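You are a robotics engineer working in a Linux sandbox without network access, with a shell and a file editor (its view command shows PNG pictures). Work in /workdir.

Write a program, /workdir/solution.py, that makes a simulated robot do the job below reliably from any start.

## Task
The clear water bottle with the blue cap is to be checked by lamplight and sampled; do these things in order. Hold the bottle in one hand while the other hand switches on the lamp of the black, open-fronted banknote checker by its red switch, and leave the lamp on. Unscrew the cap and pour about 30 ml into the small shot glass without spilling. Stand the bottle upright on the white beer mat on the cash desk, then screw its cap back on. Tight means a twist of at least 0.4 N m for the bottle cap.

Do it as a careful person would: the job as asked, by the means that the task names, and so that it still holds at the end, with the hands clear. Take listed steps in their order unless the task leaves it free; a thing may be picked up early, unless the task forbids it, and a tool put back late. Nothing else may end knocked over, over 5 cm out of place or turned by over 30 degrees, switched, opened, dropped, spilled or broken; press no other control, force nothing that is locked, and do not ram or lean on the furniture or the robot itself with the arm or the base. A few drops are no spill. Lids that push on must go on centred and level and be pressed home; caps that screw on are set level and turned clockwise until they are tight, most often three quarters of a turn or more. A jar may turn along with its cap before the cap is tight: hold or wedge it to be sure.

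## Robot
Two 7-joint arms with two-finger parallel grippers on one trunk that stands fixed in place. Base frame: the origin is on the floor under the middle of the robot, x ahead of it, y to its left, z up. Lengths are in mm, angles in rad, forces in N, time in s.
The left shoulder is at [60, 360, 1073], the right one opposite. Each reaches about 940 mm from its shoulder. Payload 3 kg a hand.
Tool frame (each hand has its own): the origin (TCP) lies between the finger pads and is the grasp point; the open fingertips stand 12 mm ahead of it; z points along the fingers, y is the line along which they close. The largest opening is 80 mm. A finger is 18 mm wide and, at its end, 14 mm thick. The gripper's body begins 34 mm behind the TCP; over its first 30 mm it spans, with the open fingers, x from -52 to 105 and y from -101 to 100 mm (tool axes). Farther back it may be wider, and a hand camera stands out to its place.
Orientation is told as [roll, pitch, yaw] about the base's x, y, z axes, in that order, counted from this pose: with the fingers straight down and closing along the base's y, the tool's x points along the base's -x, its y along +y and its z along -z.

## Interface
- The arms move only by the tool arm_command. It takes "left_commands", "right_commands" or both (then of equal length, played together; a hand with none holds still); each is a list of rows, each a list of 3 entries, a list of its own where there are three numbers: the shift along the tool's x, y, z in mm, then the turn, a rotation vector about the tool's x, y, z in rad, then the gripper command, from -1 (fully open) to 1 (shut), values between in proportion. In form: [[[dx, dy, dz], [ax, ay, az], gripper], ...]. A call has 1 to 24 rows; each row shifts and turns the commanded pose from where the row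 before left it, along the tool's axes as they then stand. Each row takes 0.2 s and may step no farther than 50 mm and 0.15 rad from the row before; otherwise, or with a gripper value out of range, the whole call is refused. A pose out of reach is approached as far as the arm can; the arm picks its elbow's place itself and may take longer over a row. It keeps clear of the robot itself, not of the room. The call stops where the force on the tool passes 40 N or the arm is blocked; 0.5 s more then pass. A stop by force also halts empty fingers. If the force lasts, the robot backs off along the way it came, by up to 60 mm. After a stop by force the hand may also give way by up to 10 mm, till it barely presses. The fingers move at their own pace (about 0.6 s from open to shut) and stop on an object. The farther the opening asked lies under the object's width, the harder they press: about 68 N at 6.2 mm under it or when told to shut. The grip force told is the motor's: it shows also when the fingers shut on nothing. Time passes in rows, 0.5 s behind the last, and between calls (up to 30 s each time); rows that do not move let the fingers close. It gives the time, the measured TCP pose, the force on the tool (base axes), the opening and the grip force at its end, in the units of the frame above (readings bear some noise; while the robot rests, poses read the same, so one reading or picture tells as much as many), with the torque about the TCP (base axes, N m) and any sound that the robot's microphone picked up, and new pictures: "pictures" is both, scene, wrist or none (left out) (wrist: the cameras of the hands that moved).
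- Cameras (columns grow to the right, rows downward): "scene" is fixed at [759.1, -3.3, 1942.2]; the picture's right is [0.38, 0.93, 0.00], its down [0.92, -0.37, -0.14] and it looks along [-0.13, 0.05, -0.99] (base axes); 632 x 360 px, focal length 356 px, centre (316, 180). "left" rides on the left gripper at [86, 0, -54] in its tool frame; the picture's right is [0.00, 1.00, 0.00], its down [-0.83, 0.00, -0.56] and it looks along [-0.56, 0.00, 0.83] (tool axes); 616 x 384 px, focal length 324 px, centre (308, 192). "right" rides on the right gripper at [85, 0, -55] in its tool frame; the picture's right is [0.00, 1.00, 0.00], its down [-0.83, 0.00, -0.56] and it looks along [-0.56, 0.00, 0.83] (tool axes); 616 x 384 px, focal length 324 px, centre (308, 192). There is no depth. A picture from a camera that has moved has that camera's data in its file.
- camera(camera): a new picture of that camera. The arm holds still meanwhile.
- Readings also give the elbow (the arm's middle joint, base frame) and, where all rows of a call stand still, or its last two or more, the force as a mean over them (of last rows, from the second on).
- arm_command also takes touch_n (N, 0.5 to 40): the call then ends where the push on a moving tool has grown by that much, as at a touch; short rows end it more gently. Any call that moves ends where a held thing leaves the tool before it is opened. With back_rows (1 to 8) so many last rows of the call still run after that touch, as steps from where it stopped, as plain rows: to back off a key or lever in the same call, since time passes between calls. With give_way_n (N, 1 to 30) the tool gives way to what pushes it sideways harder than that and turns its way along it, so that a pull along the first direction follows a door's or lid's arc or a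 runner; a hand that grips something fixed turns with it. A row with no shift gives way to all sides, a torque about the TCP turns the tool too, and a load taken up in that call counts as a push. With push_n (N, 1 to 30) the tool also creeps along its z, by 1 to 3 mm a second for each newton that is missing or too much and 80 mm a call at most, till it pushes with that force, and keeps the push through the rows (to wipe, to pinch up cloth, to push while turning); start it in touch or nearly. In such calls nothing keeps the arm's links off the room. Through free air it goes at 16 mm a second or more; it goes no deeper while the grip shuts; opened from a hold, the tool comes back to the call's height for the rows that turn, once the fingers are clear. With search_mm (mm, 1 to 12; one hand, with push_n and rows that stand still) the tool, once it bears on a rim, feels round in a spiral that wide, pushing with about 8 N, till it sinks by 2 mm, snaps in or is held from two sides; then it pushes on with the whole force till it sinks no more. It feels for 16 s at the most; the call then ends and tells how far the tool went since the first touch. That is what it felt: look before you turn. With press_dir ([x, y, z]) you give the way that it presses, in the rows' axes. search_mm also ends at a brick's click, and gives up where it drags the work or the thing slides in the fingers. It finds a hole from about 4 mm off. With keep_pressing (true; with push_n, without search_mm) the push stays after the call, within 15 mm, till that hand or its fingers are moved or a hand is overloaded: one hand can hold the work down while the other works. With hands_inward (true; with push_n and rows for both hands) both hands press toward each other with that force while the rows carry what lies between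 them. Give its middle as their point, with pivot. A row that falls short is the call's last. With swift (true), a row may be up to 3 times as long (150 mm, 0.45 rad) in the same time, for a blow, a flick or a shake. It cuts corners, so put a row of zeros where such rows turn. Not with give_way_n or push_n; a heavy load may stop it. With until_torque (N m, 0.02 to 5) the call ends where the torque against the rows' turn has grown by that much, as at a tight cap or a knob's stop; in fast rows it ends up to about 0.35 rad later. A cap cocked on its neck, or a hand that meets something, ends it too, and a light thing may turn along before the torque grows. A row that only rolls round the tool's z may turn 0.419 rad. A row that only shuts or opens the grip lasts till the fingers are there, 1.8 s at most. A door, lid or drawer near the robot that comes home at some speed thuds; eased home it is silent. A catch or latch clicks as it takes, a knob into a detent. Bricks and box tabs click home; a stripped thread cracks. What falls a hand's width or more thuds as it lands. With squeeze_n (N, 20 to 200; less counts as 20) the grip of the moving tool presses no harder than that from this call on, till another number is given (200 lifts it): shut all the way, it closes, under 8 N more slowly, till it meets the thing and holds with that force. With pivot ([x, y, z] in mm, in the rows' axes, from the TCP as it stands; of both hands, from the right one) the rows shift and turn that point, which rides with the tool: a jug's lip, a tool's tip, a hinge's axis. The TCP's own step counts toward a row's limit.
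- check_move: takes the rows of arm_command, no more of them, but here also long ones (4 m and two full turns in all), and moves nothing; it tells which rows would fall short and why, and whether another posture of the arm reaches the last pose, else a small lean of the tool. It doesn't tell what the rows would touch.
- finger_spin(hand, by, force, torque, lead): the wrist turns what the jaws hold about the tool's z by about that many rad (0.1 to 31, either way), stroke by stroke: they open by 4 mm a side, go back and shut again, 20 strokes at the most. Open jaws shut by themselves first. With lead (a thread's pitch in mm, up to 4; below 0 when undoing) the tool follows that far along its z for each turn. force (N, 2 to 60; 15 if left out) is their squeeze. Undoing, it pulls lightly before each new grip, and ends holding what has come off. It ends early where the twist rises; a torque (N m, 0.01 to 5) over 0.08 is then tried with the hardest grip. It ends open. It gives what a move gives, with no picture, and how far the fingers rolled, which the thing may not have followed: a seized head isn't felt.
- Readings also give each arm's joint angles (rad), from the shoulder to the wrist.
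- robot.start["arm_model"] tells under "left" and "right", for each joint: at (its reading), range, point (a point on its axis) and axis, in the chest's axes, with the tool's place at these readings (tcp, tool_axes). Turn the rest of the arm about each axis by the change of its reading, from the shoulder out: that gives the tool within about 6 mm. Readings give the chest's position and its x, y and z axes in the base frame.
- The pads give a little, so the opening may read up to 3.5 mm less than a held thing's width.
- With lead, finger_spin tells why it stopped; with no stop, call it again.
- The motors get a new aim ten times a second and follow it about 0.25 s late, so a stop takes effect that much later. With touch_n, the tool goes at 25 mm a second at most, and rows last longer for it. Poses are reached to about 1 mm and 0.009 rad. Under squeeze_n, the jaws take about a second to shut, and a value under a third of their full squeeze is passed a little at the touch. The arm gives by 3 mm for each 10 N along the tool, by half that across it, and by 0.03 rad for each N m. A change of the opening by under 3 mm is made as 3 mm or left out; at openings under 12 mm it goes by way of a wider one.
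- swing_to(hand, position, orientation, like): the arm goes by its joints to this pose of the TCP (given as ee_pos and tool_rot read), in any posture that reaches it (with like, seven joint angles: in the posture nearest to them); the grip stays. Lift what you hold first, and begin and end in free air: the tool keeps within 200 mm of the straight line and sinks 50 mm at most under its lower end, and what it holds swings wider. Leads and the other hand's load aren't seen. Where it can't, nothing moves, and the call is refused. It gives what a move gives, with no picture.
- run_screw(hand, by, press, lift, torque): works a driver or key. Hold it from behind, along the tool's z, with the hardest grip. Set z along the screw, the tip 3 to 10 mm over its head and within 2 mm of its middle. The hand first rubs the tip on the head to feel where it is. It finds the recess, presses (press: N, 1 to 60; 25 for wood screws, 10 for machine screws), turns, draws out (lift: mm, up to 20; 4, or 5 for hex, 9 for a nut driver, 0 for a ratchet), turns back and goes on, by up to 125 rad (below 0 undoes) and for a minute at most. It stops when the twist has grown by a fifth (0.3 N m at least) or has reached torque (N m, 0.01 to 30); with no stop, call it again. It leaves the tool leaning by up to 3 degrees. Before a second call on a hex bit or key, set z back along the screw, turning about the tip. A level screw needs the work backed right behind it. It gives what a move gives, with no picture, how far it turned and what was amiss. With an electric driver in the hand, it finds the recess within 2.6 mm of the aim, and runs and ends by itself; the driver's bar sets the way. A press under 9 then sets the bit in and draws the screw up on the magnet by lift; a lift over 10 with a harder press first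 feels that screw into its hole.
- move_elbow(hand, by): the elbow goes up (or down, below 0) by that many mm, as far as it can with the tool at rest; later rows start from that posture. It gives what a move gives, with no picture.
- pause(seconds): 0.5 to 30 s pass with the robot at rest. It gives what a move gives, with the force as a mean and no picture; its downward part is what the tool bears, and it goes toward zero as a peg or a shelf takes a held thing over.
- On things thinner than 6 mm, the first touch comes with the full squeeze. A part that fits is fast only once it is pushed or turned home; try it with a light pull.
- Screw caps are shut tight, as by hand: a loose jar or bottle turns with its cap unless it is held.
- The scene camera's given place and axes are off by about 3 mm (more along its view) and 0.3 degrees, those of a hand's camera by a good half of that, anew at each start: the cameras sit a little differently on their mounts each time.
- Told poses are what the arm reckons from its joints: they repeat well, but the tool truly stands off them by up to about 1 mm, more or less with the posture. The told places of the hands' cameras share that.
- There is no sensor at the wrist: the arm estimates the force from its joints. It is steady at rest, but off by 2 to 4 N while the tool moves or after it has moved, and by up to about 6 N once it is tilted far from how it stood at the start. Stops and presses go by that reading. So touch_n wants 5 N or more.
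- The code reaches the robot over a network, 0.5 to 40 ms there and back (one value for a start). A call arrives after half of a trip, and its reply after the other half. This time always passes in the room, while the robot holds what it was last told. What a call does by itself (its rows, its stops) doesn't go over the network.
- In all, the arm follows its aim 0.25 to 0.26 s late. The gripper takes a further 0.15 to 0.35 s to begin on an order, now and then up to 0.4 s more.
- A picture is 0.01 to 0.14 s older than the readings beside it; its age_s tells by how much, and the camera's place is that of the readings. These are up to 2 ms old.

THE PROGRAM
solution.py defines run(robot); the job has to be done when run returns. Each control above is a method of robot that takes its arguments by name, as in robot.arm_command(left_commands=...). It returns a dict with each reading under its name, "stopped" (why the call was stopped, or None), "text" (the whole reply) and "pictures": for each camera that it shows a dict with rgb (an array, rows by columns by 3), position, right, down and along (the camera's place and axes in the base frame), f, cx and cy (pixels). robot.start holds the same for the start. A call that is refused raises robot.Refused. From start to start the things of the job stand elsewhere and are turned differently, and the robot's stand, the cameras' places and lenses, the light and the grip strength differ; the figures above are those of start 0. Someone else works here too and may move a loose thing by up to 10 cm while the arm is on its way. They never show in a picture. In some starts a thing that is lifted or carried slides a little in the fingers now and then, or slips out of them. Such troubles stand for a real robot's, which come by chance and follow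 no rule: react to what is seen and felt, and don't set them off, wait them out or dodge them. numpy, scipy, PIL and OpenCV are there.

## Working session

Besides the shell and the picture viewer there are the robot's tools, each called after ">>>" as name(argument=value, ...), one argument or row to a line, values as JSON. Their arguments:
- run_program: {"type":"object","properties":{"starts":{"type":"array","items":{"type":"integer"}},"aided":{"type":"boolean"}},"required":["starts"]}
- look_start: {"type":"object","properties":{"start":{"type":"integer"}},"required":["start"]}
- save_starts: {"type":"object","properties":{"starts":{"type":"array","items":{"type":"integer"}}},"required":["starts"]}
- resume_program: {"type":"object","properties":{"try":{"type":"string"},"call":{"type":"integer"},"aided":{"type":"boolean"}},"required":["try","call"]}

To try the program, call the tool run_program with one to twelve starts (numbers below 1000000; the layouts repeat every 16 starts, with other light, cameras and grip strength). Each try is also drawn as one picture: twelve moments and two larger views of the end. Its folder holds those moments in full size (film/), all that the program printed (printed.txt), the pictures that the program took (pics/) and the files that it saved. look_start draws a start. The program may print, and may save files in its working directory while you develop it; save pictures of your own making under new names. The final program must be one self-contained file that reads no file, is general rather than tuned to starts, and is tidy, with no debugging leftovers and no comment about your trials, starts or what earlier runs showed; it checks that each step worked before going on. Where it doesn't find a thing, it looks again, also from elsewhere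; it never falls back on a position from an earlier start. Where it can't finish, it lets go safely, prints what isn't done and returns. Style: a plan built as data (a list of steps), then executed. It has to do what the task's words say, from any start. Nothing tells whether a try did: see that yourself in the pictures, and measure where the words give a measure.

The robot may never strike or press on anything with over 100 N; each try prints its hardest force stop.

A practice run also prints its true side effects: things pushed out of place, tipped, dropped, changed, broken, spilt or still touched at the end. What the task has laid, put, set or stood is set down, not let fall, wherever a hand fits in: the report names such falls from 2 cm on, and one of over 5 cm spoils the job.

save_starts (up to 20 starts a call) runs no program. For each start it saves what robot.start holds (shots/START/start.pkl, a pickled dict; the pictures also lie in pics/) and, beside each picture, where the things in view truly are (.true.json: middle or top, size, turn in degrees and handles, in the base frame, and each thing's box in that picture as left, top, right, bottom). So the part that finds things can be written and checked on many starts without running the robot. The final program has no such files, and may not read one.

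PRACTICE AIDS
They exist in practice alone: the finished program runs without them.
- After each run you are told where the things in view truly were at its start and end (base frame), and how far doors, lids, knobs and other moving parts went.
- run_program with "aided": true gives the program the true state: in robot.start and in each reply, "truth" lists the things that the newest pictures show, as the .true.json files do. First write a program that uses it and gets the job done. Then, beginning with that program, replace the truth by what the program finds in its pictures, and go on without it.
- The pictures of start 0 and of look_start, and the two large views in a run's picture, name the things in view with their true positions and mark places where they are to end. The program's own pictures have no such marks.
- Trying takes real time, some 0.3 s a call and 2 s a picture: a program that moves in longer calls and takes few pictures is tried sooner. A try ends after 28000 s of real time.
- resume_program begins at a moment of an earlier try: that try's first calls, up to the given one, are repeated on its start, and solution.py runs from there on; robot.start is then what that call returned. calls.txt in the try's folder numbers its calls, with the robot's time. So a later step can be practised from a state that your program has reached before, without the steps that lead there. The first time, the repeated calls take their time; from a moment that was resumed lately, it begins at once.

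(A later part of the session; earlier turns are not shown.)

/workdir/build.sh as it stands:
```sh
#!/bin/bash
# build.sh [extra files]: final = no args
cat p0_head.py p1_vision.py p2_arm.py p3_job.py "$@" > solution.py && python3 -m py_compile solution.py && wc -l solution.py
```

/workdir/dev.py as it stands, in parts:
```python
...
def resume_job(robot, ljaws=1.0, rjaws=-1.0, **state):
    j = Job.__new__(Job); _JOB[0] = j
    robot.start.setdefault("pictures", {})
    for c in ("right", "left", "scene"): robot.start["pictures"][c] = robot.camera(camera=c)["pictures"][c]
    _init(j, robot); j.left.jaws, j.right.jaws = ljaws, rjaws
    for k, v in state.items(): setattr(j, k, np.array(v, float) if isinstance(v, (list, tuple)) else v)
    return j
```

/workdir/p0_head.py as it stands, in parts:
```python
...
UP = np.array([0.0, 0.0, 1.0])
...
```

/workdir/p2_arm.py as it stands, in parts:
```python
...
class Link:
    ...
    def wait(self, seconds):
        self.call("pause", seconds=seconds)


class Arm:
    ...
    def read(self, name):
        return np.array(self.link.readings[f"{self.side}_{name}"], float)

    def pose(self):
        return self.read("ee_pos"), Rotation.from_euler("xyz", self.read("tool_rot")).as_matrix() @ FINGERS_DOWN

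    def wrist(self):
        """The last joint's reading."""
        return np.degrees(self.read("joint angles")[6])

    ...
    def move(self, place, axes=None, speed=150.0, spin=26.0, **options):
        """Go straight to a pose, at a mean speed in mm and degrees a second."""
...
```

>>> run_program(
  starts=[206,207,208,209,210,211,212,213,214,215],
  aided=false,
)

```text
start 206: the program ran to its end; ended at 279 s after 211 calls; force stops 6, the hardest at 52 N; side effects: water bottle/cap is still touched; picture: runs/037_start206/film.png
truly, at the start (base frame, mm): water bottle middle [579.0, 135.0, 1019.0], turned 110.0 degrees; note checker power switch middle [959.0, -100.0, 1021.0], turned to -25.0 degrees (shut -25.0, open 25.0); shot glass middle [653.0, -78.0, 930.0], turned 168.0 degrees; beer mat middle [603.0, -178.0, 901.0], turned -154.0 degrees; bottle cap middle [579.0, 135.0, 1132.0], turned 110.0 degrees; till coffee key middle [800.0, -420.0, 1085.0], slid to -0.0 (shut 0.0, open 3.0); till soda key middle [800.0, -475.0, 1085.0], slid to -0.0 (shut 0.0, open 3.0); till half key middle [860.0, -420.0, 1085.0], slid to -0.0 (shut 0.0, open 3.0); till waffle key middle [800.0, -530.0, 1085.0], slid to -0.0 (shut 0.0, open 3.0); card terminal OK key middle [717.0, -259.0, 939.0], slid to -0.0 (shut 0.0, open 3.0); till pint key middle [860.0, -475.0, 1085.0], slid to -0.0 (shut 0.0, open 3.0); card terminal 0 key middle [717.0, -230.0, 939.0], slid to -0.0 (shut 0.0, open 3.0); card terminal 9 key middle [744.0, -259.0, 939.0], slid to -0.0 (shut 0.0, open 3.0); card terminal clear key middle [717.0, -201.0, 939.0], slid to -0.0 (shut 0.0, open 3.0); two-unit coin middle [720.0, -410.0, 933.0], turned -48.0 degrees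; card terminal 8 key middle [744.0, -230.0, 939.0], slid to -0.0 (shut 0.0, open 3.0)
truly, at the end (base frame, mm): water bottle middle [618.0, 89.0, 1021.0], turned 59.0 degrees; note checker power switch middle [959.0, -100.0, 1033.0], turned to 24.9 degrees (shut -25.0, open 25.0); shot glass middle [653.0, -78.0, 930.0], turned 168.0 degrees; beer mat middle [603.0, -178.0, 901.0], turned -154.0 degrees; bottle cap middle [601.0, 91.0, 1135.0], turned 154.0 degrees; banknote without a foil stripe middle [750.0, 150.0, 900.0], its own corners [[709.0, 211.0, 900.0], [723.0, 82.0, 900.0], [791.0, 89.0, 900.0], [777.0, 218.0, 900.0]], 100% lying open; ink pad middle [620.0, 280.0, 906.0], turned -90.0 degrees; banknote middle [770.0, -10.0, 900.0], its own corners [[742.0, 58.0, 900.0], [730.0, -72.0, 900.0], [798.0, -77.0, 901.0], [810.0, 52.0, 900.0]], 100% lying open; coin counter crank middle [847.0, 175.0, 945.0], turned to -0.0 degrees (shut 0.0, open 360.0); one-unit coin middle [600.0, 365.0, 901.0], turned -107.0 degrees; card terminal clear key middle [717.0, -201.0, 939.0], slid to -0.0 (shut 0.0, open 3.0); card terminal 7 key middle [744.0, -201.0, 939.0], slid to -0.0 (shut 0.0, open 3.0); one-unit coin middle [600.0, 400.0, 901.0], turned -60.0 degrees; brass token middle [640.0, 400.0, 901.0], turned -88.0 degrees; card terminal 4 key middle [771.0, -201.0, 939.0], slid to -0.0 (shut 0.0, open 3.0); token drawer middle [690.0, 180.0, 763.0], slid to 0.0 (shut 0.0, open 336.0)
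truly, parts that move: note checker power switch turns from -25 (shut) to 25 (open) degrees: -25 at the start, -25 to 24.9 on the way, 24.9 at the end; till coffee key slides from 0 (shut) to 3 (open) mm: -0 at the start, -0 to -0 on the way, -0 at the end; till soda key slides from 0 (shut) to 3 (open) mm: -0 at the start, -0 to -0 on the way, -0 at the end; till half key slides from 0 (shut) to 3 (open) mm: -0 at the start, -0 to -0 on the way, -0 at the end; till waffle key slides from 0 (shut) to 3 (open) mm: -0 at the start, -0 to -0 on the way, -0 at the end; card terminal OK key slides from 0 (shut) to 3 (open) mm: -0 at the start, -0 to -0 on the way, -0 at the end; till pint key slides from 0 (shut) to 3 (open) mm: -0 at the start, -0 to -0 on the way, -0 at the end; card terminal 0 key slides from 0 (shut) to 3 (open) mm: -0 at the start, -0 to -0 on the way, -0 at the end
The glass holds about 28 ml.
screw the cap on: the cap has not caught its thread
screw the cap on: the right hand was stopped: stopped in row 4 (right hand): the force on the tool passed its limit at 52 N (the readings are from after the stop); the commanded pose is now the measured one
screw the cap on: the right hand was stopped: stopped in row 4 (right hand): the force on the tool passed its limit at 50 N (the readings are from after the stop); the commanded pose is now the measured one
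screw the cap on: the right hand was stopped: stopped in row 1 (right hand): the force on the tool passed its limit at 40 N (the readings are from after the stop); the commanded pose is now the measured one
letting go: the right hand was stopped: stopped in row 3 (left hand): the force on the tool passed its limit at 42 N (the readings are from after the stop); the commanded pose is now the measured one
letting go: the left hand was stopped: stopped in row 7 (right hand): the force on the tool passed its limit at 40 N (the readings are from after the stop) (hand on the other arm); the commanded pose is now the measured one
letting go: the right hand was stopped: stopped in row 9 (right hand): the force on the tool passed its limit at 45 N (the readings are from after the stop); the commanded pose is now the measured one
Not done: screw the cap on; clear the hands

start 207: the program ran to its end; ended at 284 s after 200 calls; force stops 0; side effects: none; picture: runs/037_start207/film.png
truly, at the start (base frame, mm): water bottle middle [564.0, 209.0, 1019.0], turned 23.0 degrees; note checker power switch middle [959.0, -50.0, 1021.0], turned to -25.0 degrees (shut -25.0, open 25.0); shot glass middle [649.0, -133.0, 930.0], turned -176.0 degrees; beer mat middle [571.0, 47.0, 901.0], turned -163.0 degrees; bottle cap middle [564.0, 209.0, 1132.0], turned 23.0 degrees; till coffee key middle [800.0, -370.0, 1085.0], slid to -0.0 (shut 0.0, open 3.0); card terminal 0 key middle [717.0, -180.0, 939.0], slid to -0.0 (shut 0.0, open 3.0); card terminal clear key middle [717.0, -151.0, 939.0], slid to -0.0 (shut 0.0, open 3.0); card terminal OK key middle [717.0, -209.0, 939.0], slid to -0.0 (shut 0.0, open 3.0); card terminal 8 key middle [744.0, -180.0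, 939.0], slid to -0.0 (shut 0.0, open 3.0); card terminal 7 key middle [744.0, -151.0, 939.0], slid to -0.0 (shut 0.0, open 3.0); card terminal 9 key middle [744.0, -209.0, 939.0], slid to -0.0 (shut 0.0, open 3.0); payment card middle [610.0, -220.0, 900.0], turned -90.0 degrees; till soda key middle [800.0, -425.0, 1085.0], slid to -0.0 (shut 0.0, open 3.0); card terminal 5 key middle [771.0, -180.0, 939.0], slid to -0.0 (shut 0.0, open 3.0); card terminal 4 key middle [771.0, -151.0, 939.0], slid to -0.0 (shut 0.0, open 3.0)
truly, at the end (base frame, mm): water bottle middle [572.0, 44.0, 1021.0], turned -13.0 degrees; note checker power switch middle [960.0, -50.0, 1033.0], turned to 24.9 degrees (shut -25.0, open 25.0); shot glass middle [649.0, -133.0, 930.0], turned -176.0 degrees; beer mat middle [571.0, 47.0, 901.0], turned -163.0 degrees; bottle cap middle [572.0, 44.0, 1134.0], turned 13.0 degrees; card terminal clear key middle [717.0, -151.0, 939.0], slid to -0.0 (shut 0.0, open 3.0)
truly, parts that move: note checker power switch turns from -25 (shut) to 25 (open) degrees: -25 at the start, -25 to 24.9 on the way, 24.9 at the end; till coffee key slides from 0 (shut) to 3 (open) mm: -0 at the start, -0 to -0 on the way, -0 at the end; card terminal 0 key slides from 0 (shut) to 3 (open) mm: -0 at the start, -0 to -0 on the way, -0 at the end; card terminal clear key slides from 0 (shut) to 3 (open) mm: -0 at the start, -0 to -0 on the way, -0 at the end; card terminal OK key slides from 0 (shut) to 3 (open) mm: -0 at the start, -0 to -0 on the way, -0 at the end; card terminal 8 key slides from 0 (shut) to 3 (open) mm: -0 at the start, -0 to -0 on the way, -0 at the end; card terminal 7 key slides from 0 (shut) to 3 (open) mm: -0 at the start, -0 to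 -0 on the way, -0 at the end; card terminal 9 key slides from 0 (shut) to 3 (open) mm: -0 at the start, -0 to -0 on the way, -0 at the end
The glass holds about 30 ml.
Done.

start 208: the program ran to its end; ended at 260 s after 198 calls; force stops 0; side effects: none; picture: runs/037_start208/film.png
truly, at the start (base frame, mm): water bottle middle [649.0, 156.0, 1019.0], turned 84.0 degrees; note checker power switch middle [959.0, -100.0, 1021.0], turned to -25.0 degrees (shut -25.0, open 25.0); shot glass middle [678.0, -129.0, 930.0], turned 59.0 degrees; beer mat middle [613.0, 19.0, 901.0], turned 118.0 degrees; bottle cap middle [649.0, 156.0, 1132.0], turned 84.0 degrees; till coffee key middle [800.0, -420.0, 1085.0], slid to -0.0 (shut 0.0, open 3.0); till soda key middle [800.0, -475.0, 1085.0], slid to -0.0 (shut 0.0, open 3.0); till half key middle [860.0, -420.0, 1085.0], slid to -0.0 (shut 0.0, open 3.0); card terminal OK key middle [717.0, -259.0, 939.0], slid to -0.0 (shut 0.0, open 3.0); card terminal 0 key middle [717.0, -230.0, 939.0], slid to -0.0 (shut 0.0, open 3.0); card terminal clear key middle [717.0, -201.0, 939.0], slid to -0.0 (shut 0.0, open 3.0); payment card middle [610.0, -270.0, 900.0], turned -90.0 degrees; till waffle key middle [800.0, -530.0, 1085.0], slid to -0.0 (shut 0.0, open 3.0); card terminal 9 key middle [744.0, -259.0, 939.0], slid to -0.0 (shut 0.0, open 3.0); card terminal 8 key middle [744.0, -230.0, 939.0], slid to -0.0 (shut 0.0, open 3.0); card terminal 7 key middle [744.0, -201.0, 939.0], slid to -0.0 (shut 0.0, open 3.0)
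truly, at the end (base frame, mm): water bottle middle [611.0, 17.0, 1021.0], turned 53.0 degrees; note checker power switch middle [959.0, -100.0, 1033.0], turned to 24.9 degrees (shut -25.0, open 25.0); shot glass middle [678.0, -129.0, 930.0], turned 59.0 degrees; beer mat middle [613.0, 19.0, 901.0], turned 118.0 degrees; bottle cap middle [611.0, 17.0, 1134.0], turned 75.0 degrees; card terminal clear key middle [717.0, -201.0, 939.0], slid to -0.0 (shut 0.0, open 3.0); ink pad middle [620.0, 280.0, 906.0], turned -90.0 degrees; banknote without a foil stripe middle [750.0, 150.0, 900.0], its own corners [[709.0, 211.0, 900.0], [723.0, 82.0, 900.0], [791.0, 89.0, 900.0], [777.0, 218.0, 900.0]], 100% lying open
truly, parts that move: note checker power switch turns from -25 (shut) to 25 (open) degrees: -25 at the start, -25 to 24.9 on the way, 24.9 at the end; till coffee key slides from 0 (shut) to 3 (open) mm: -0 at the start, -0 to -0 on the way, -0 at the end; till soda key slides from 0 (shut) to 3 (open) mm: -0 at the start, -0 to -0 on the way, -0 at the end; till half key slides from 0 (shut) to 3 (open) mm: -0 at the start, -0 to -0 on the way, -0 at the end; card terminal OK key slides from 0 (shut) to 3 (open) mm: -0 at the start, -0 to -0 on the way, -0 at the end; card terminal 0 key slides from 0 (shut) to 3 (open) mm: -0 at the start, -0 to -0 on the way, -0 at the end; card terminal clear key slides from 0 (shut) to 3 (open) mm: -0 at the start, -0 to -0 on the way, -0 at the end; till waffle key slides from 0 (shut) to 3 (open) mm: -0 at the start, -0 to -0 on the way, -0 at the end
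The glass holds about 31 ml.
Done.

start 209: the program ran to its end; ended at 264 s after 211 calls; force stops 0; side effects: none; picture: runs/037_start209/film.png
truly, at the start (base frame, mm): water bottle middle [586.0, 152.0, 1019.0], turned -39.0 degrees; note checker power switch middle [959.0, -100.0, 1021.0], turned to -25.0 degrees (shut -25.0, open 25.0); shot glass middle [583.0, -164.0, 930.0], turned -145.0 degrees; beer mat middle [641.0, -7.0, 901.0], turned -26.0 degrees; bottle cap middle [586.0, 152.0, 1132.0], turned -39.0 degrees
truly, at the end (base frame, mm): water bottle middle [640.0, -8.0, 1021.0], turned -67.0 degrees; note checker power switch middle [959.0, -100.0, 1033.0], turned to 24.9 degrees (shut -25.0, open 25.0); shot glass middle [583.0, -164.0, 930.0], turned -145.0 degrees; beer mat middle [641.0, -7.0, 901.0], turned -26.0 degrees; bottle cap middle [640.0, -8.0, 1134.0], turned -50.0 degrees; card terminal clear key middle [717.0, -201.0, 939.0], slid to -0.0 (shut 0.0, open 3.0); card terminal 0 key middle [717.0, -230.0, 939.0], slid to -0.0 (shut 0.0, open 3.0); coin counter crank middle [847.0, 175.0, 945.0], turned to -0.0 degrees (shut 0.0, open 360.0); banknote without a foil stripe middle [750.0, 150.0, 900.0], its own corners [[709.0, 211.0, 900.0], [723.0, 82.0, 900.0], [791.0, 89.0, 900.0], [777.0, 218.0, 900.0]], 100% lying open; card terminal 7 key middle [744.0, -201.0, 939.0], slid to -0.0 (shut 0.0, open 3.0); card terminal OK key middle [717.0, -259.0, 939.0], slid to -0.0 (shut 0.0, open 3.0)
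truly, parts that move: note checker power switch turns from -25 (shut) to 25 (open) degrees: -25 at the start, -25 to 24.9 on the way, 24.9 at the end; coin counter crank turns from 0 (shut) to 360 (open) degrees: -0 at the start, -0 to -0 on the way, -0 at the end; token drawer slides from 0 (shut) to 336 (open) mm: 0 at the start, 0 to 0 on the way, 0 at the end; card terminal 1 key slides from 0 (shut) to 3 (open) mm: -0 at the start, -0 to -0 on the way, -0 at the end; card terminal 4 key slides from 0 (shut) to 3 (open) mm: -0 at the start, -0 to -0 on the way, -0 at the end; card terminal 2 key slides from 0 (shut) to 3 (open) mm: -0 at the start, -0 to -0 on the way, -0 at the end; card terminal 7 key slides from 0 (shut) to 3 (open) mm: -0 at the start, -0 to -0 on the way, -0 at the end; card terminal 5 key slides from 0 (shut) to 3 (open) mm: -0 at the start, -0 to -0 on the way, -0 at the end
The glass holds about 29 ml.
Done.

start 210: the program ran to its end; ended at 280 s after 218 calls; force stops 0; side effects: none; picture: runs/037_start210/film.png
truly, at the start (base frame, mm): water bottle middle [787.0, 295.0, 1019.0], turned 116.0 degrees; note checker power switch middle [959.0, -100.0, 1021.0], turned to -25.0 degrees (shut -25.0, open 25.0); shot glass middle [636.0, -69.0, 930.0], turned 87.0 degrees; beer mat middle [610.0, 66.0, 901.0], turned 77.0 degrees; bottle cap middle [787.0, 295.0, 1132.0], turned 116.0 degrees; card terminal clear key middle [717.0, -201.0, 939.0], slid to -0.0 (shut 0.0, open 3.0); card terminal 0 key middle [717.0, -230.0, 939.0], slid to -0.0 (shut 0.0, open 3.0); card terminal 7 key middle [744.0, -201.0, 939.0], slid to -0.0 (shut 0.0, open 3.0); card terminal OK key middle [717.0, -259.0, 939.0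], slid to -0.0 (shut 0.0, open 3.0); card terminal 8 key middle [744.0, -230.0, 939.0], slid to -0.0 (shut 0.0, open 3.0); card terminal 4 key middle [771.0, -201.0, 939.0], slid to -0.0 (shut 0.0, open 3.0); card terminal 9 key middle [744.0, -259.0, 939.0], slid to -0.0 (shut 0.0, open 3.0); card terminal 5 key middle [771.0, -230.0, 939.0], slid to -0.0 (shut 0.0, open 3.0); card terminal 1 key middle [798.0, -201.0, 939.0], slid to -0.0 (shut 0.0, open 3.0); ink pad middle [620.0, 280.0, 906.0], turned -90.0 degrees; card terminal 6 key middle [771.0, -259.0, 939.0], slid to -0.0 (shut 0.0, open 3.0)
truly, at the end (base frame, mm): water bottle middle [609.0, 65.0, 1021.0], turned 67.0 degrees; note checker power switch middle [959.0, -100.0, 1033.0], turned to 24.9 degrees (shut -25.0, open 25.0); shot glass middle [636.0, -69.0, 930.0], turned 86.0 degrees; beer mat middle [610.0, 66.0, 901.0], turned 77.0 degrees; bottle cap middle [609.0, 65.0, 1134.0], turned 86.0 degrees; ink pad middle [620.0, 280.0, 906.0], turned -90.0 degrees; banknote without a foil stripe middle [750.0, 150.0, 900.0], its own corners [[709.0, 211.0, 900.0], [723.0, 82.0, 900.0], [791.0, 89.0, 900.0], [777.0, 218.0, 900.0]], 100% lying open; coin counter crank middle [847.0, 175.0, 945.0], turned to -0.0 degrees (shut 0.0, open 360.0); card terminal clear key middle [717.0, -201.0, 939.0], slid to -0.0 (shut 0.0, open 3.0)
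truly, parts that move: note checker power switch turns from -25 (shut) to 25 (open) degrees: -25 at the start, -25 to 24.9 on the way, 24.9 at the end; card terminal clear key slides from 0 (shut) to 3 (open) mm: -0 at the start, -0 to -0 on the way, -0 at the end; card terminal 0 key slides from 0 (shut) to 3 (open) mm: -0 at the start, -0 to -0 on the way, -0 at the end; card terminal 7 key slides from 0 (shut) to 3 (open) mm: -0 at the start, -0 to -0 on the way, -0 at the end; card terminal OK key slides from 0 (shut) to 3 (open) mm: -0 at the start, -0 to -0 on the way, -0 at the end; card terminal 8 key slides from 0 (shut) to 3 (open) mm: -0 at the start, -0 to -0 on the way, -0 at the end; card terminal 4 key slides from 0 (shut) to 3 (open) mm: -0 at the start, -0 to -0 on the way, -0 at the end; card terminal 9 key slides from 0 (shut) to 3 (open) mm: -0 at the start, -0 to -0 on the way, -0 at the end
The glass holds about 30 ml.
Done.

start 211: the program ran to its end; ended at 240 s after 190 calls; force stops 0; side effects: none; picture: runs/037_start211/film.png
truly, at the start (base frame, mm): water bottle middle [609.0, 97.0, 1019.0], turned 104.0 degrees; note checker power switch middle [959.0, -150.0, 1021.0], turned to -25.0 degrees (shut -25.0, open 25.0); shot glass middle [596.0, -120.0, 930.0], turned 171.0 degrees; beer mat middle [640.0, -10.0, 901.0], turned 90.0 degrees; bottle cap middle [609.0, 97.0, 1132.0], turned 104.0 degrees; ink pad middle [620.0, 230.0, 906.0], turned -90.0 degrees; one-unit coin middle [600.0, 315.0, 901.0], turned -107.0 degrees; one-unit coin middle [600.0, 350.0, 901.0], turned -60.0 degrees; brass token middle [640.0, 350.0, 901.0], turned -88.0 degrees; two-unit coin middle [600.0, 385.0, 901.0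], turned 15.0 degrees; brass token middle [640.0, 385.0, 901.0], turned 59.0 degrees; two-unit coin middle [600.0, 420.0, 901.0], turned 170.0 degrees; half-unit coin middle [640.0, 420.0, 901.0], turned 31.0 degrees
truly, at the end (base frame, mm): water bottle middle [638.0, -8.0, 1021.0], turned 77.0 degrees; note checker power switch middle [959.0, -150.0, 1033.0], turned to 24.9 degrees (shut -25.0, open 25.0); shot glass middle [596.0, -120.0, 930.0], turned 171.0 degrees; beer mat middle [640.0, -10.0, 901.0], turned 90.0 degrees; bottle cap middle [638.0, -8.0, 1134.0], turned 98.0 degrees; coin counter crank middle [847.0, 125.0, 945.0], turned to -0.0 degrees (shut 0.0, open 360.0); banknote without a foil stripe middle [750.0, 100.0, 900.0], its own corners [[709.0, 161.0, 900.0], [723.0, 32.0, 900.0], [791.0, 39.0, 900.0], [777.0, 168.0, 900.0]], 100% lying open; ink pad middle [620.0, 230.0, 906.0], turned -90.0 degrees; card terminal clear key middle [717.0, -251.0, 939.0], slid to -0.0 (shut 0.0, open 3.0)
truly, parts that move: note checker power switch turns from -25 (shut) to 25 (open) degrees: -25 at the start, -25 to 24.9 on the way, 24.9 at the end; coin counter crank turns from 0 (shut) to 360 (open) degrees: -0 at the start, -0 to -0 on the way, -0 at the end; label printer print key slides from 0 (shut) to 3 (open) mm: -0 at the start, -0 to -0 on the way, -0 at the end; token drawer slides from 0 (shut) to 336 (open) mm: 0 at the start, 0 to 0 on the way, 0 at the end; card terminal clear key slides from 0 (shut) to 3 (open) mm: -0 at the start, -0 to -0 on the way, -0 at the end; card terminal 7 key slides from 0 (shut) to 3 (open) mm: -0 at the start, -0 to -0 on the way, -0 at the end; card terminal 4 key slides from 0 (shut) to 3 (open)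 mm: -0 at the start, -0 to -0 on the way, -0 at the end; card terminal 0 key slides from 0 (shut) to 3 (open) mm: -0 at the start, -0 to -0 on the way, -0 at the end
The glass holds about 30 ml.
Done.

start 212: the program ran to its end; ended at 256 s after 196 calls; force stops 0; side effects: none; picture: runs/037_start212/film.png
truly, at the start (base frame, mm): water bottle middle [630.0, 144.0, 1019.0], turned -86.0 degrees; note checker power switch middle [959.0, -100.0, 1021.0], turned to -25.0 degrees (shut -25.0, open 25.0); shot glass middle [635.0, -147.0, 930.0], turned -8.0 degrees; beer mat middle [612.0, 11.0, 901.0], turned 98.0 degrees; bottle cap middle [630.0, 144.0, 1132.0], turned -86.0 degrees; ink pad middle [620.0, 280.0, 906.0], turned -90.0 degrees; one-unit coin middle [600.0, 365.0, 901.0], turned -107.0 degrees; one-unit coin middle [600.0, 400.0, 901.0], turned -60.0 degrees; brass token middle [640.0, 400.0, 901.0], turned -88.0 degrees; two-unit coin middle [600.0, 435.0, 901.0], turned 15.0 degrees; brass token middle [640.0, 435.0, 901.0], turned 59.0 degrees; two-unit coin middle [600.0, 470.0, 901.0], turned 170.0 degrees
truly, at the end (base frame, mm): water bottle middle [615.0, 12.0, 1021.0], turned -113.0 degrees; note checker power switch middle [960.0, -100.0, 1033.0], turned to 24.9 degrees (shut -25.0, open 25.0); shot glass middle [635.0, -147.0, 930.0], turned -8.0 degrees; beer mat middle [612.0, 11.0, 901.0], turned 98.0 degrees; bottle cap middle [615.0, 12.0, 1134.0], turned -94.0 degrees; card terminal clear key middle [717.0, -201.0, 939.0], slid to -0.0 (shut 0.0, open 3.0); banknote without a foil stripe middle [750.0, 150.0, 900.0], its own corners [[709.0, 211.0, 900.0], [723.0, 82.0, 900.0], [791.0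, 89.0, 900.0], [777.0, 218.0, 900.0]], 100% lying open; ink pad middle [620.0, 280.0, 906.0], turned -90.0 degrees; coin counter crank middle [847.0, 175.0, 945.0], turned to -0.0 degrees (shut 0.0, open 360.0); card terminal 0 key middle [717.0, -230.0, 939.0], slid to -0.0 (shut 0.0, open 3.0)
truly, parts that move: note checker power switch turns from -25 (shut) to 25 (open) degrees: -25 at the start, -25 to 24.9 on the way, 24.9 at the end; coin counter crank turns from 0 (shut) to 360 (open) degrees: -0 at the start, -0 to -0 on the way, -0 at the end; token drawer slides from 0 (shut) to 336 (open) mm: 0 at the start, 0 to 0 on the way, 0 at the end; card terminal 1 key slides from 0 (shut) to 3 (open) mm: -0 at the start, -0 to -0 on the way, -0 at the end; card terminal 4 key slides from 0 (shut) to 3 (open) mm: -0 at the start, -0 to -0 on the way, -0 at the end; card terminal 2 key slides from 0 (shut) to 3 (open) mm: -0 at the start, -0 to -0 on the way, -0 at the end; card terminal 7 key slides from 0 (shut) to 3 (open) mm: -0 at the start, -0 to -0 on the way, -0 at the end; card terminal 5 key slides from 0 (shut) to 3 (open) mm: -0 at the start, -0 to -0 on the way, -0 at the end
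The glass holds about 29 ml.
Done.

start 213: the program ran to its end; ended at 277 s after 215 calls; force stops 0; side effects: none; picture: runs/037_start213/film.png
truly, at the start (base frame, mm): water bottle middle [788.0, 226.0, 1019.0], turned 15.0 degrees; note checker power switch middle [959.0, -150.0, 1021.0], turned to -25.0 degrees (shut -25.0, open 25.0); shot glass middle [567.0, -186.0, 930.0], turned -36.0 degrees; beer mat middle [601.0, -39.0, 901.0], turned 177.0 degrees; bottle cap middle [788.0, 226.0, 1132.0], turned 15.0 degrees; card terminal clear key middle [717.0, -251.0, 939.0], slid to -0.0 (shut 0.0, open 3.0); card terminal 0 key middle [717.0, -280.0, 939.0], slid to -0.0 (shut 0.0, open 3.0); ink pad middle [620.0, 230.0, 906.0], turned -90.0 degrees; card terminal 7 key middle [744.0, -251.0, 939.0], slid to -0.0 (shut 0.0, open 3.0); card terminal OK key middle [717.0, -309.0, 939.0], slid to -0.0 (shut 0.0, open 3.0); card terminal 8 key middle [744.0, -280.0, 939.0], slid to -0.0 (shut 0.0, open 3.0); till coffee key middle [800.0, -470.0, 1085.0], slid to -0.0 (shut 0.0, open 3.0); card terminal 9 key middle [744.0, -309.0, 939.0], slid to -0.0 (shut 0.0, open 3.0); card terminal 4 key middle [771.0, -251.0, 939.0], slid to -0.0 (shut 0.0, open 3.0); one-unit coin middle [600.0, 315.0, 901.0], turned -107.0 degrees; card terminal 5 key middle [771.0, -280.0, 939.0], slid to -0.0 (shut 0.0, open 3.0)
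truly, at the end (base frame, mm): water bottle middle [600.0, -41.0, 1021.0], turned -32.0 degrees; note checker power switch middle [960.0, -150.0, 1033.0], turned to 24.9 degrees (shut -25.0, open 25.0); shot glass middle [567.0, -186.0, 930.0], turned -36.0 degrees; beer mat middle [601.0, -39.0, 901.0], turned 177.0 degrees; bottle cap middle [600.0, -41.0, 1134.0], turned -13.0 degrees; ink pad middle [620.0, 230.0, 906.0], turned -90.0 degrees; banknote without a foil stripe middle [750.0, 100.0, 900.0], its own corners [[709.0, 161.0, 900.0], [723.0, 32.0, 900.0], [791.0, 39.0, 900.0], [777.0, 168.0, 900.0]], 100% lying open
truly, parts that move: note checker power switch turns from -25 (shut) to 25 (open) degrees: -25 at the start, -25 to 24.9 on the way, 24.9 at the end; card terminal clear key slides from 0 (shut) to 3 (open) mm: -0 at the start, -0 to -0 on the way, -0 at the end; card terminal 0 key slides from 0 (shut) to 3 (open) mm: -0 at the start, -0 to -0 on the way, -0 at the end; card terminal 7 key slides from 0 (shut) to 3 (open) mm: -0 at the start, -0 to -0 on the way, -0 at the end; card terminal OK key slides from 0 (shut) to 3 (open) mm: -0 at the start, -0 to -0 on the way, -0 at the end; card terminal 8 key slides from 0 (shut) to 3 (open) mm: -0 at the start, -0 to -0 on the way, -0 at the end; till coffee key slides from 0 (shut) to 3 (open) mm: -0 at the start, -0 to -0 on the way, -0 at the end; card terminal 9 key slides from 0 (shut) to 3 (open) mm: -0 at the start, -0 to -0 on the way, -0 at the end
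The glass holds about 30 ml.
Done.

start 214: the program ran to its end; ended at 269 s after 200 calls; force stops 0; side effects: none; picture: runs/037_start214/film.png
truly, at the start (base frame, mm): water bottle middle [604.0, 219.0, 1019.0], turned 71.0 degrees; note checker power switch middle [959.0, -50.0, 1021.0], turned to -25.0 degrees (shut -25.0, open 25.0); shot glass middle [578.0, -79.0, 930.0], turned 166.0 degrees; beer mat middle [641.0, 23.0, 901.0], turned -2.0 degrees; bottle cap middle [604.0, 219.0, 1132.0], turned 71.0 degrees; ink pad middle [620.0, 330.0, 906.0], turned -90.0 degrees; one-unit coin middle [600.0, 415.0, 901.0], turned -107.0 degrees; one-unit coin middle [600.0, 450.0, 901.0], turned -60.0 degrees
truly, at the end (base frame, mm): water bottle middle [635.0, 19.0, 1021.0], turned 32.0 degrees; note checker power switch middle [959.0, -50.0, 1033.0], turned to 24.9 degrees (shut -25.0, open 25.0); shot glass middle [578.0, -79.0, 930.0], turned 166.0 degrees; beer mat middle [641.0, 23.0, 901.0], turned -2.0 degrees; bottle cap middle [635.0, 19.0, 1134.0], turned 54.0 degrees; card terminal clear key middle [717.0, -151.0, 939.0], slid to -0.0 (shut 0.0, open 3.0); card terminal 0 key middle [717.0, -180.0, 939.0], slid to -0.0 (shut 0.0, open 3.0); card terminal 7 key middle [744.0, -151.0, 939.0], slid to -0.0 (shut 0.0, open 3.0); card terminal OK key middle [717.0, -209.0, 939.0], slid to -0.0 (shut 0.0, open 3.0); card terminal 8 key middle [744.0, -180.0, 939.0], slid to -0.0 (shut 0.0, open 3.0); payment card middle [610.0, -220.0, 900.0], turned -90.0 degrees; banknote without a foil stripe middle [750.0, 200.0, 900.0], its own corners [[709.0, 261.0, 900.0], [723.0, 132.0, 900.0], [791.0, 139.0, 900.0],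 [777.0, 268.0, 900.0]], 100% lying open; coin counter crank middle [847.0, 225.0, 945.0], turned to -0.0 degrees (shut 0.0, open 360.0); card terminal 4 key middle [771.0, -151.0, 939.0], slid to -0.0 (shut 0.0, open 3.0); card terminal 9 key middle [744.0, -209.0, 939.0], slid to -0.0 (shut 0.0, open 3.0); banknote middle [770.0, 40.0, 900.0], its own corners [[742.0, 108.0, 900.0], [730.0, -22.0, 900.0], [798.0, -28.0, 901.0], [810.0, 102.0, 900.0]], 100% lying open
truly, parts that move: note checker power switch turns from -25 (shut) to 25 (open) degrees: -25 at the start, -25 to 24.9 on the way, 24.9 at the end; coin counter crank turns from 0 (shut) to 360 (open) degrees: -0 at the start, -0 to -0 on the way, -0 at the end; token drawer slides from 0 (shut) to 336 (open) mm: 0 at the start, 0 to 0 on the way, 0 at the end; card terminal 1 key slides from 0 (shut) to 3 (open) mm: -0 at the start, -0 to -0 on the way, -0 at the end; card terminal 4 key slides from 0 (shut) to 3 (open) mm: -0 at the start, -0 to -0 on the way, -0 at the end; card terminal 2 key slides from 0 (shut) to 3 (open) mm: -0 at the start, -0 to -0 on the way, -0 at the end; card terminal 7 key slides from 0 (shut) to 3 (open) mm: -0 at the start, -0 to -0 on the way, -0 at the end; card terminal 5 key slides from 0 (shut) to 3 (open) mm: -0 at the start, -0 to -0 on the way, -0 at the end
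The glass holds about 28 ml.
Done.

start 215: the program ran to its end; ended at 287 s after 213 calls; force stops 0; side effects: none; picture: runs/037_start215/film.png
truly, at the start (base frame, mm): water bottle middle [793.0, 172.0, 1019.0], turned 3.0 degrees; note checker power switch middle [959.0, -200.0, 1021.0], turned to -25.0 degrees (shut -25.0, open 25.0); shot glass middle [693.0, -236.0, 930.0], turned 152.0 degrees; beer mat middle [605.0, -76.0, 901.0], turned 121.0 degrees; bottle cap middle [793.0, 172.0, 1132.0], turned 3.0 degrees
truly, at the end (base frame, mm): water bottle middle [606.0, -76.0, 1021.0], turned -43.0 degrees; note checker power switch middle [960.0, -200.0, 1033.0], turned to 24.9 degrees (shut -25.0, open 25.0); shot glass middle [693.0, -236.0, 930.0], turned 152.0 degrees; beer mat middle [605.0, -76.0, 901.0], turned 121.0 degrees; bottle cap middle [606.0, -76.0, 1134.0], turned -28.0 degrees; ink pad middle [620.0, 180.0, 906.0], turned -90.0 degrees; banknote without a foil stripe middle [750.0, 50.0, 900.0], its own corners [[709.0, 111.0, 900.0], [723.0, -18.0, 900.0], [791.0, -11.0, 900.0], [777.0, 118.0, 900.0]], 100% lying open; coin counter crank middle [847.0, 75.0, 945.0], turned to -0.0 degrees (shut 0.0, open 360.0)
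truly, parts that move: note checker power switch turns from -25 (shut) to 25 (open) degrees: -25 at the start, -25 to 24.9 on the way, 24.9 at the end; label printer print key slides from 0 (shut) to 3 (open) mm: -0 at the start, -0 to -0 on the way, -0 at the end; coin counter crank turns from 0 (shut) to 360 (open) degrees: -0 at the start, -0 to -0 on the way, -0 at the end; card terminal 1 key slides from 0 (shut) to 3 (open) mm: -0 at the start, -0 to -0 on the way, -0 at the end; card terminal 4 key slides from 0 (shut) to 3 (open) mm: -0 at the start, -0 to -0 on the way, -0 at the end; card terminal 2 key slides from 0 (shut) to 3 (open) mm: -0 at the start, -0 to -0 on the way, -0 at the end; card terminal 7 key slides from 0 (shut) to 3 (open) mm: -0 at the start, -0 to -0 on the way, -0 at the end; card terminal 5 key slides from 0 (shut) to 3 (open) mm: -0 at the start, -0 to -0 on the way, -0 at the end
The glass holds about 30 ml.
Done.
```

```bash
cd /workdir; tail -42 runs/037_start206/calls.txt | tr '\n' ';'; ls runs/037_start206/pics | grep png | tail -12 | tr '\n' ' '; ls runs/037_start206/film
```

```text
170 219.6 s arm_command;171 219.6 s camera;172 221.4 s arm_command;173 221.4 s camera;174 222.4 s arm_command;175 225.9 s arm_command;176 227.1 s arm_command;177 228.0 s arm_command;178 229.5 s arm_command;179 229.6 s camera;180 230.8 s arm_command;181 232.1 s arm_command;182 233.6 s arm_command;183 233.7 s camera;184 234.8 s arm_command;185 236.9 s arm_command;186 237.7 s arm_command;187 237.7 s camera;188 240.3 s arm_command;189 240.3 s camera;190 241.7 s arm_command;191 242.6 s arm_command;192 247.5 s arm_command;193 248.6 s arm_command;194 249.6 s arm_command;195 251.2 s arm_command;196 255.7 s arm_command;197 257.3 s arm_command;198 258.5 s arm_command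;199 259.8 s arm_command;200 260.9 s arm_command;201 261.5 s arm_command;202 262.4 s arm_command;203 263.6 s arm_command;204 264.7 s arm_command;205 266.5 s arm_command;206 267.6 s arm_command;207 269.6 s arm_command;208 271.3 s arm_command;209 274.6 s swing_to;210 277.1 s arm_command;211 279.5 s arm_command;175_right.png 176_right.png 177_right.png 181_right.png 190_right.png 192_right.png 200_right.png 202_right.png 209_right.png 213_right.png 217_right.png 219_right.png 00_0s.png
01_20s.png
02_40s.png
03_58s.png
04_78s.png
05_96s.png
06_122s.png
07_144s.png
08_170s.png
09_205s.png
10_242s.png
11_279s.png
```

View /workdir/runs/037_start206/film.png

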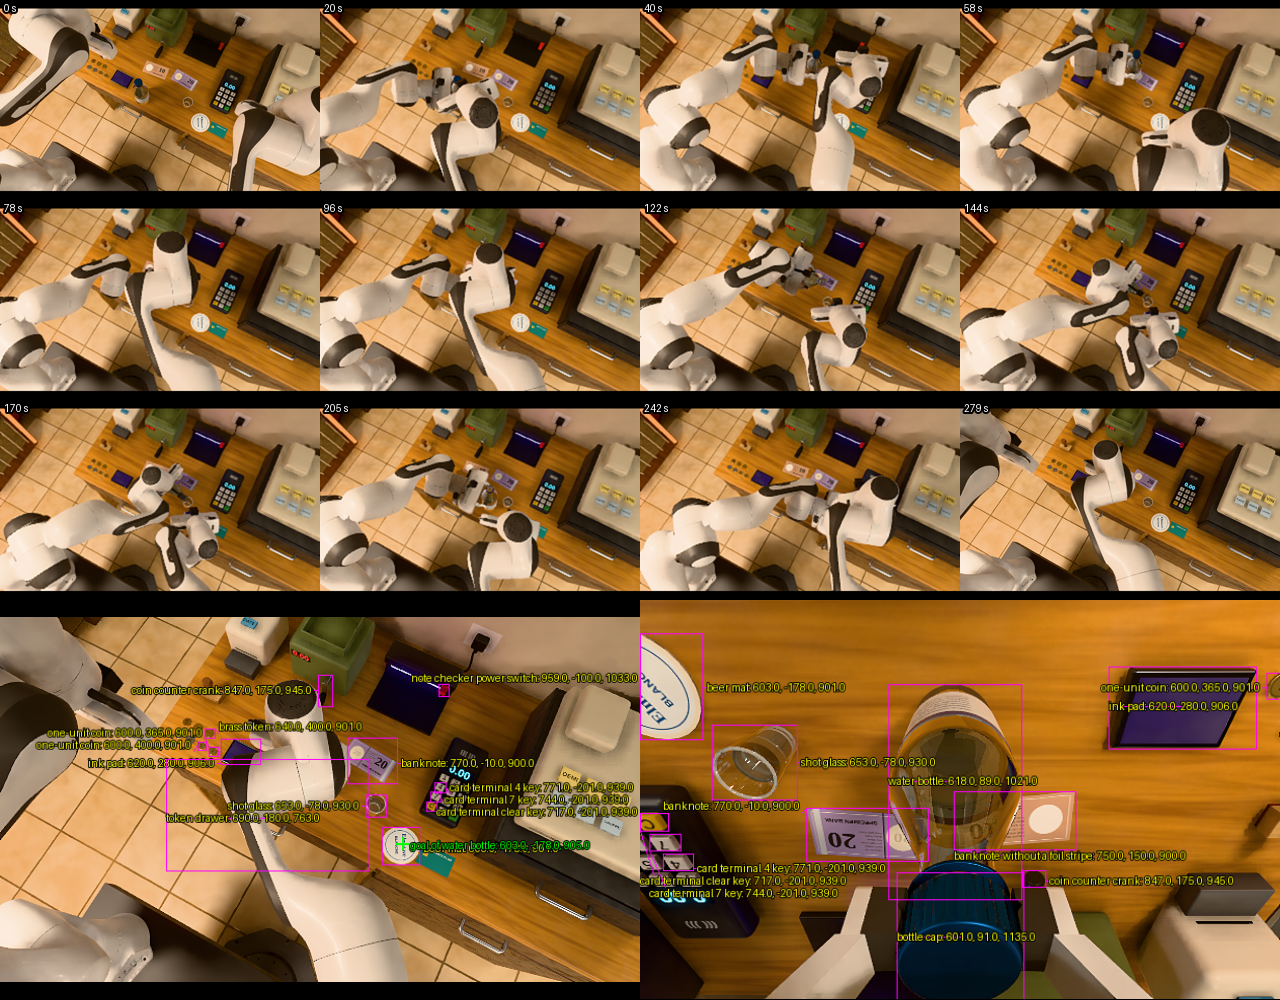

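```bash
cd /workdir && cat > x9.py <<'E'
def run(robot):
    j = resume_job(robot, 1.0, 1.0)
    r = j.right
    def rel():
        T = {t["name"]: t for t in robot.camera(camera="scene")["truth"]}
        return [(T[n]["centre"], T[n]["tilt"], T[n]["yaw"]) for n in ("bottle cap", "water bottle") if n in T]
    def show(s): print(s, r.pose()[0], "F", r.read("ft_force"), "left", j.left.pose()[0], j.left.read("ft_force"), j.left.read("grasp_force"), rel())
    show("start"); print(r.wrist())
    print(r.move(r.place + 10 * UP, speed=10, touch_n=7)); show("pulled")
    j.link.wait(1); show("rest")
E
./build.sh dev.py x9.py
```

```text
1027 solution.py
```

>>> resume_program(
  try="037_start206",
  call=196,
  aided=true,
)

```text
start 206: the program ran to its end; ended at 259 s after 8 calls; force stops 0; side effects: water bottle is still touched; water bottle/cap is still touched; picture: runs/038_start206/film.png
truly, at the start (base frame, mm): water bottle middle [579.0, 135.0, 1019.0], turned 110.0 degrees; note checker power switch middle [959.0, -100.0, 1021.0], turned to -25.0 degrees (shut -25.0, open 25.0); shot glass middle [653.0, -78.0, 930.0], turned 168.0 degrees; beer mat middle [603.0, -178.0, 901.0], turned -154.0 degrees; bottle cap middle [579.0, 135.0, 1132.0], turned 110.0 degrees; till coffee key middle [800.0, -420.0, 1085.0], slid to -0.0 (shut 0.0, open 3.0); till soda key middle [800.0, -475.0, 1085.0], slid to -0.0 (shut 0.0, open 3.0); till half key middle [860.0, -420.0, 1085.0], slid to -0.0 (shut 0.0, open 3.0); till waffle key middle [800.0, -530.0, 1085.0], slid to -0.0 (shut 0.0, open 3.0); card terminal OK key middle [717.0, -259.0, 939.0], slid to -0.0 (shut 0.0, open 3.0); till pint key middle [860.0, -475.0, 1085.0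], slid to -0.0 (shut 0.0, open 3.0); card terminal 0 key middle [717.0, -230.0, 939.0], slid to -0.0 (shut 0.0, open 3.0); card terminal 9 key middle [744.0, -259.0, 939.0], slid to -0.0 (shut 0.0, open 3.0); card terminal clear key middle [717.0, -201.0, 939.0], slid to -0.0 (shut 0.0, open 3.0); two-unit coin middle [720.0, -410.0, 933.0], turned -48.0 degrees; card terminal 8 key middle [744.0, -230.0, 939.0], slid to -0.0 (shut 0.0, open 3.0)
truly, at the end (base frame, mm): water bottle middle [602.0, -188.0, 1023.0], turned 81.0 degrees; note checker power switch middle [959.0, -100.0, 1033.0], turned to 24.9 degrees (shut -25.0, open 25.0); beer mat middle [603.0, -178.0, 901.0], turned -154.0 degrees; bottle cap middle [603.0, -188.0, 1137.0], turned 121.0 degrees; card terminal clear key middle [717.0, -201.0, 939.0], slid to -0.0 (shut 0.0, open 3.0); payment card middle [610.0, -270.0, 900.0], turned -90.0 degrees; card terminal 0 key middle [717.0, -230.0, 939.0], slid to -0.0 (shut 0.0, open 3.0); card terminal OK key middle [717.0, -259.0, 939.0], slid to -0.0 (shut 0.0, open 3.0); card terminal 7 key middle [744.0, -201.0, 939.0], slid to -0.0 (shut 0.0, open 3.0); card terminal 8 key middle [744.0, -230.0, 939.0], slid to -0.0 (shut 0.0, open 3.0); card terminal 9 key middle [744.0, -259.0, 939.0], slid to -0.0 (shut 0.0, open 3.0); card terminal 4 key middle [771.0, -201.0, 939.0], slid to -0.0 (shut 0.0, open 3.0); card terminal 5 key middle [771.0, -230.0, 939.0], slid to -0.0 (shut 0.0, open 3.0); card terminal 6 key middle [771.0, -259.0, 939.0], slid to -0.0 (shut 0.0, open 3.0); card terminal 1 key middle [798.0, -201.0, 939.0], slid to -0.0 (shut 0.0, open 3.0); card terminal 2 key middle [798.0, -230.0, 939.0], slid to -0.0 (shut 0.0, open 3.0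)
truly, parts that move: note checker power switch turns from -25 (shut) to 25 (open) degrees: -25 at the start, -25 to 24.9 on the way, 24.9 at the end; till coffee key slides from 0 (shut) to 3 (open) mm: -0 at the start, -0 to -0 on the way, -0 at the end; till soda key slides from 0 (shut) to 3 (open) mm: -0 at the start, -0 to -0 on the way, -0 at the end; till half key slides from 0 (shut) to 3 (open) mm: -0 at the start, -0 to -0 on the way, -0 at the end; till waffle key slides from 0 (shut) to 3 (open) mm: -0 at the start, -0 to -0 on the way, -0 at the end; card terminal OK key slides from 0 (shut) to 3 (open) mm: -0 at the start, -0 to -0 on the way, -0 at the end; till pint key slides from 0 (shut) to 3 (open) mm: -0 at the start, -0 to -0 on the way, -0 at the end; card terminal 0 key slides from 0 (shut) to 3 (open) mm: -0 at the start, -0 to -0 on the way, -0 at the end
start [ 601.3 -186.9 1133.4] F [-3.4  0.8  4.4] left [ 601.4 -184.3 1017.4] [6.8 2.1 3.3] 36.2 [([602.0, -188.0, 1135.0], 0, 121.0), ([602.0, -188.0, 1021.0], 0, 81.0)]
50.07651129443395
stopped in row 5 (right hand): the force on the tool changed by as much as was asked; the commanded pose now lies on the row's line, as far along as the tool got
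pulled [ 601.  -187.4 1135.5] F [-1.5  1.5 -0.7] left [ 601.3 -184.8 1019.5] [7.2 2.3 0.6] 36.3 [([602.0, -188.0, 1137.0], 0, 121.0), ([602.0, -188.0, 1023.0], 0, 81.0)]
rest [ 601.8 -187.  1135.3] F [-2.5  1.  -0.6] left [ 601.6 -184.6 1019.2] [ 5.8  2.4 -0.4] 35.8 [([603.0, -188.0, 1137.0], 0, 121.0), ([602.0, -188.0, 1023.0], 0, 81.0)]
```

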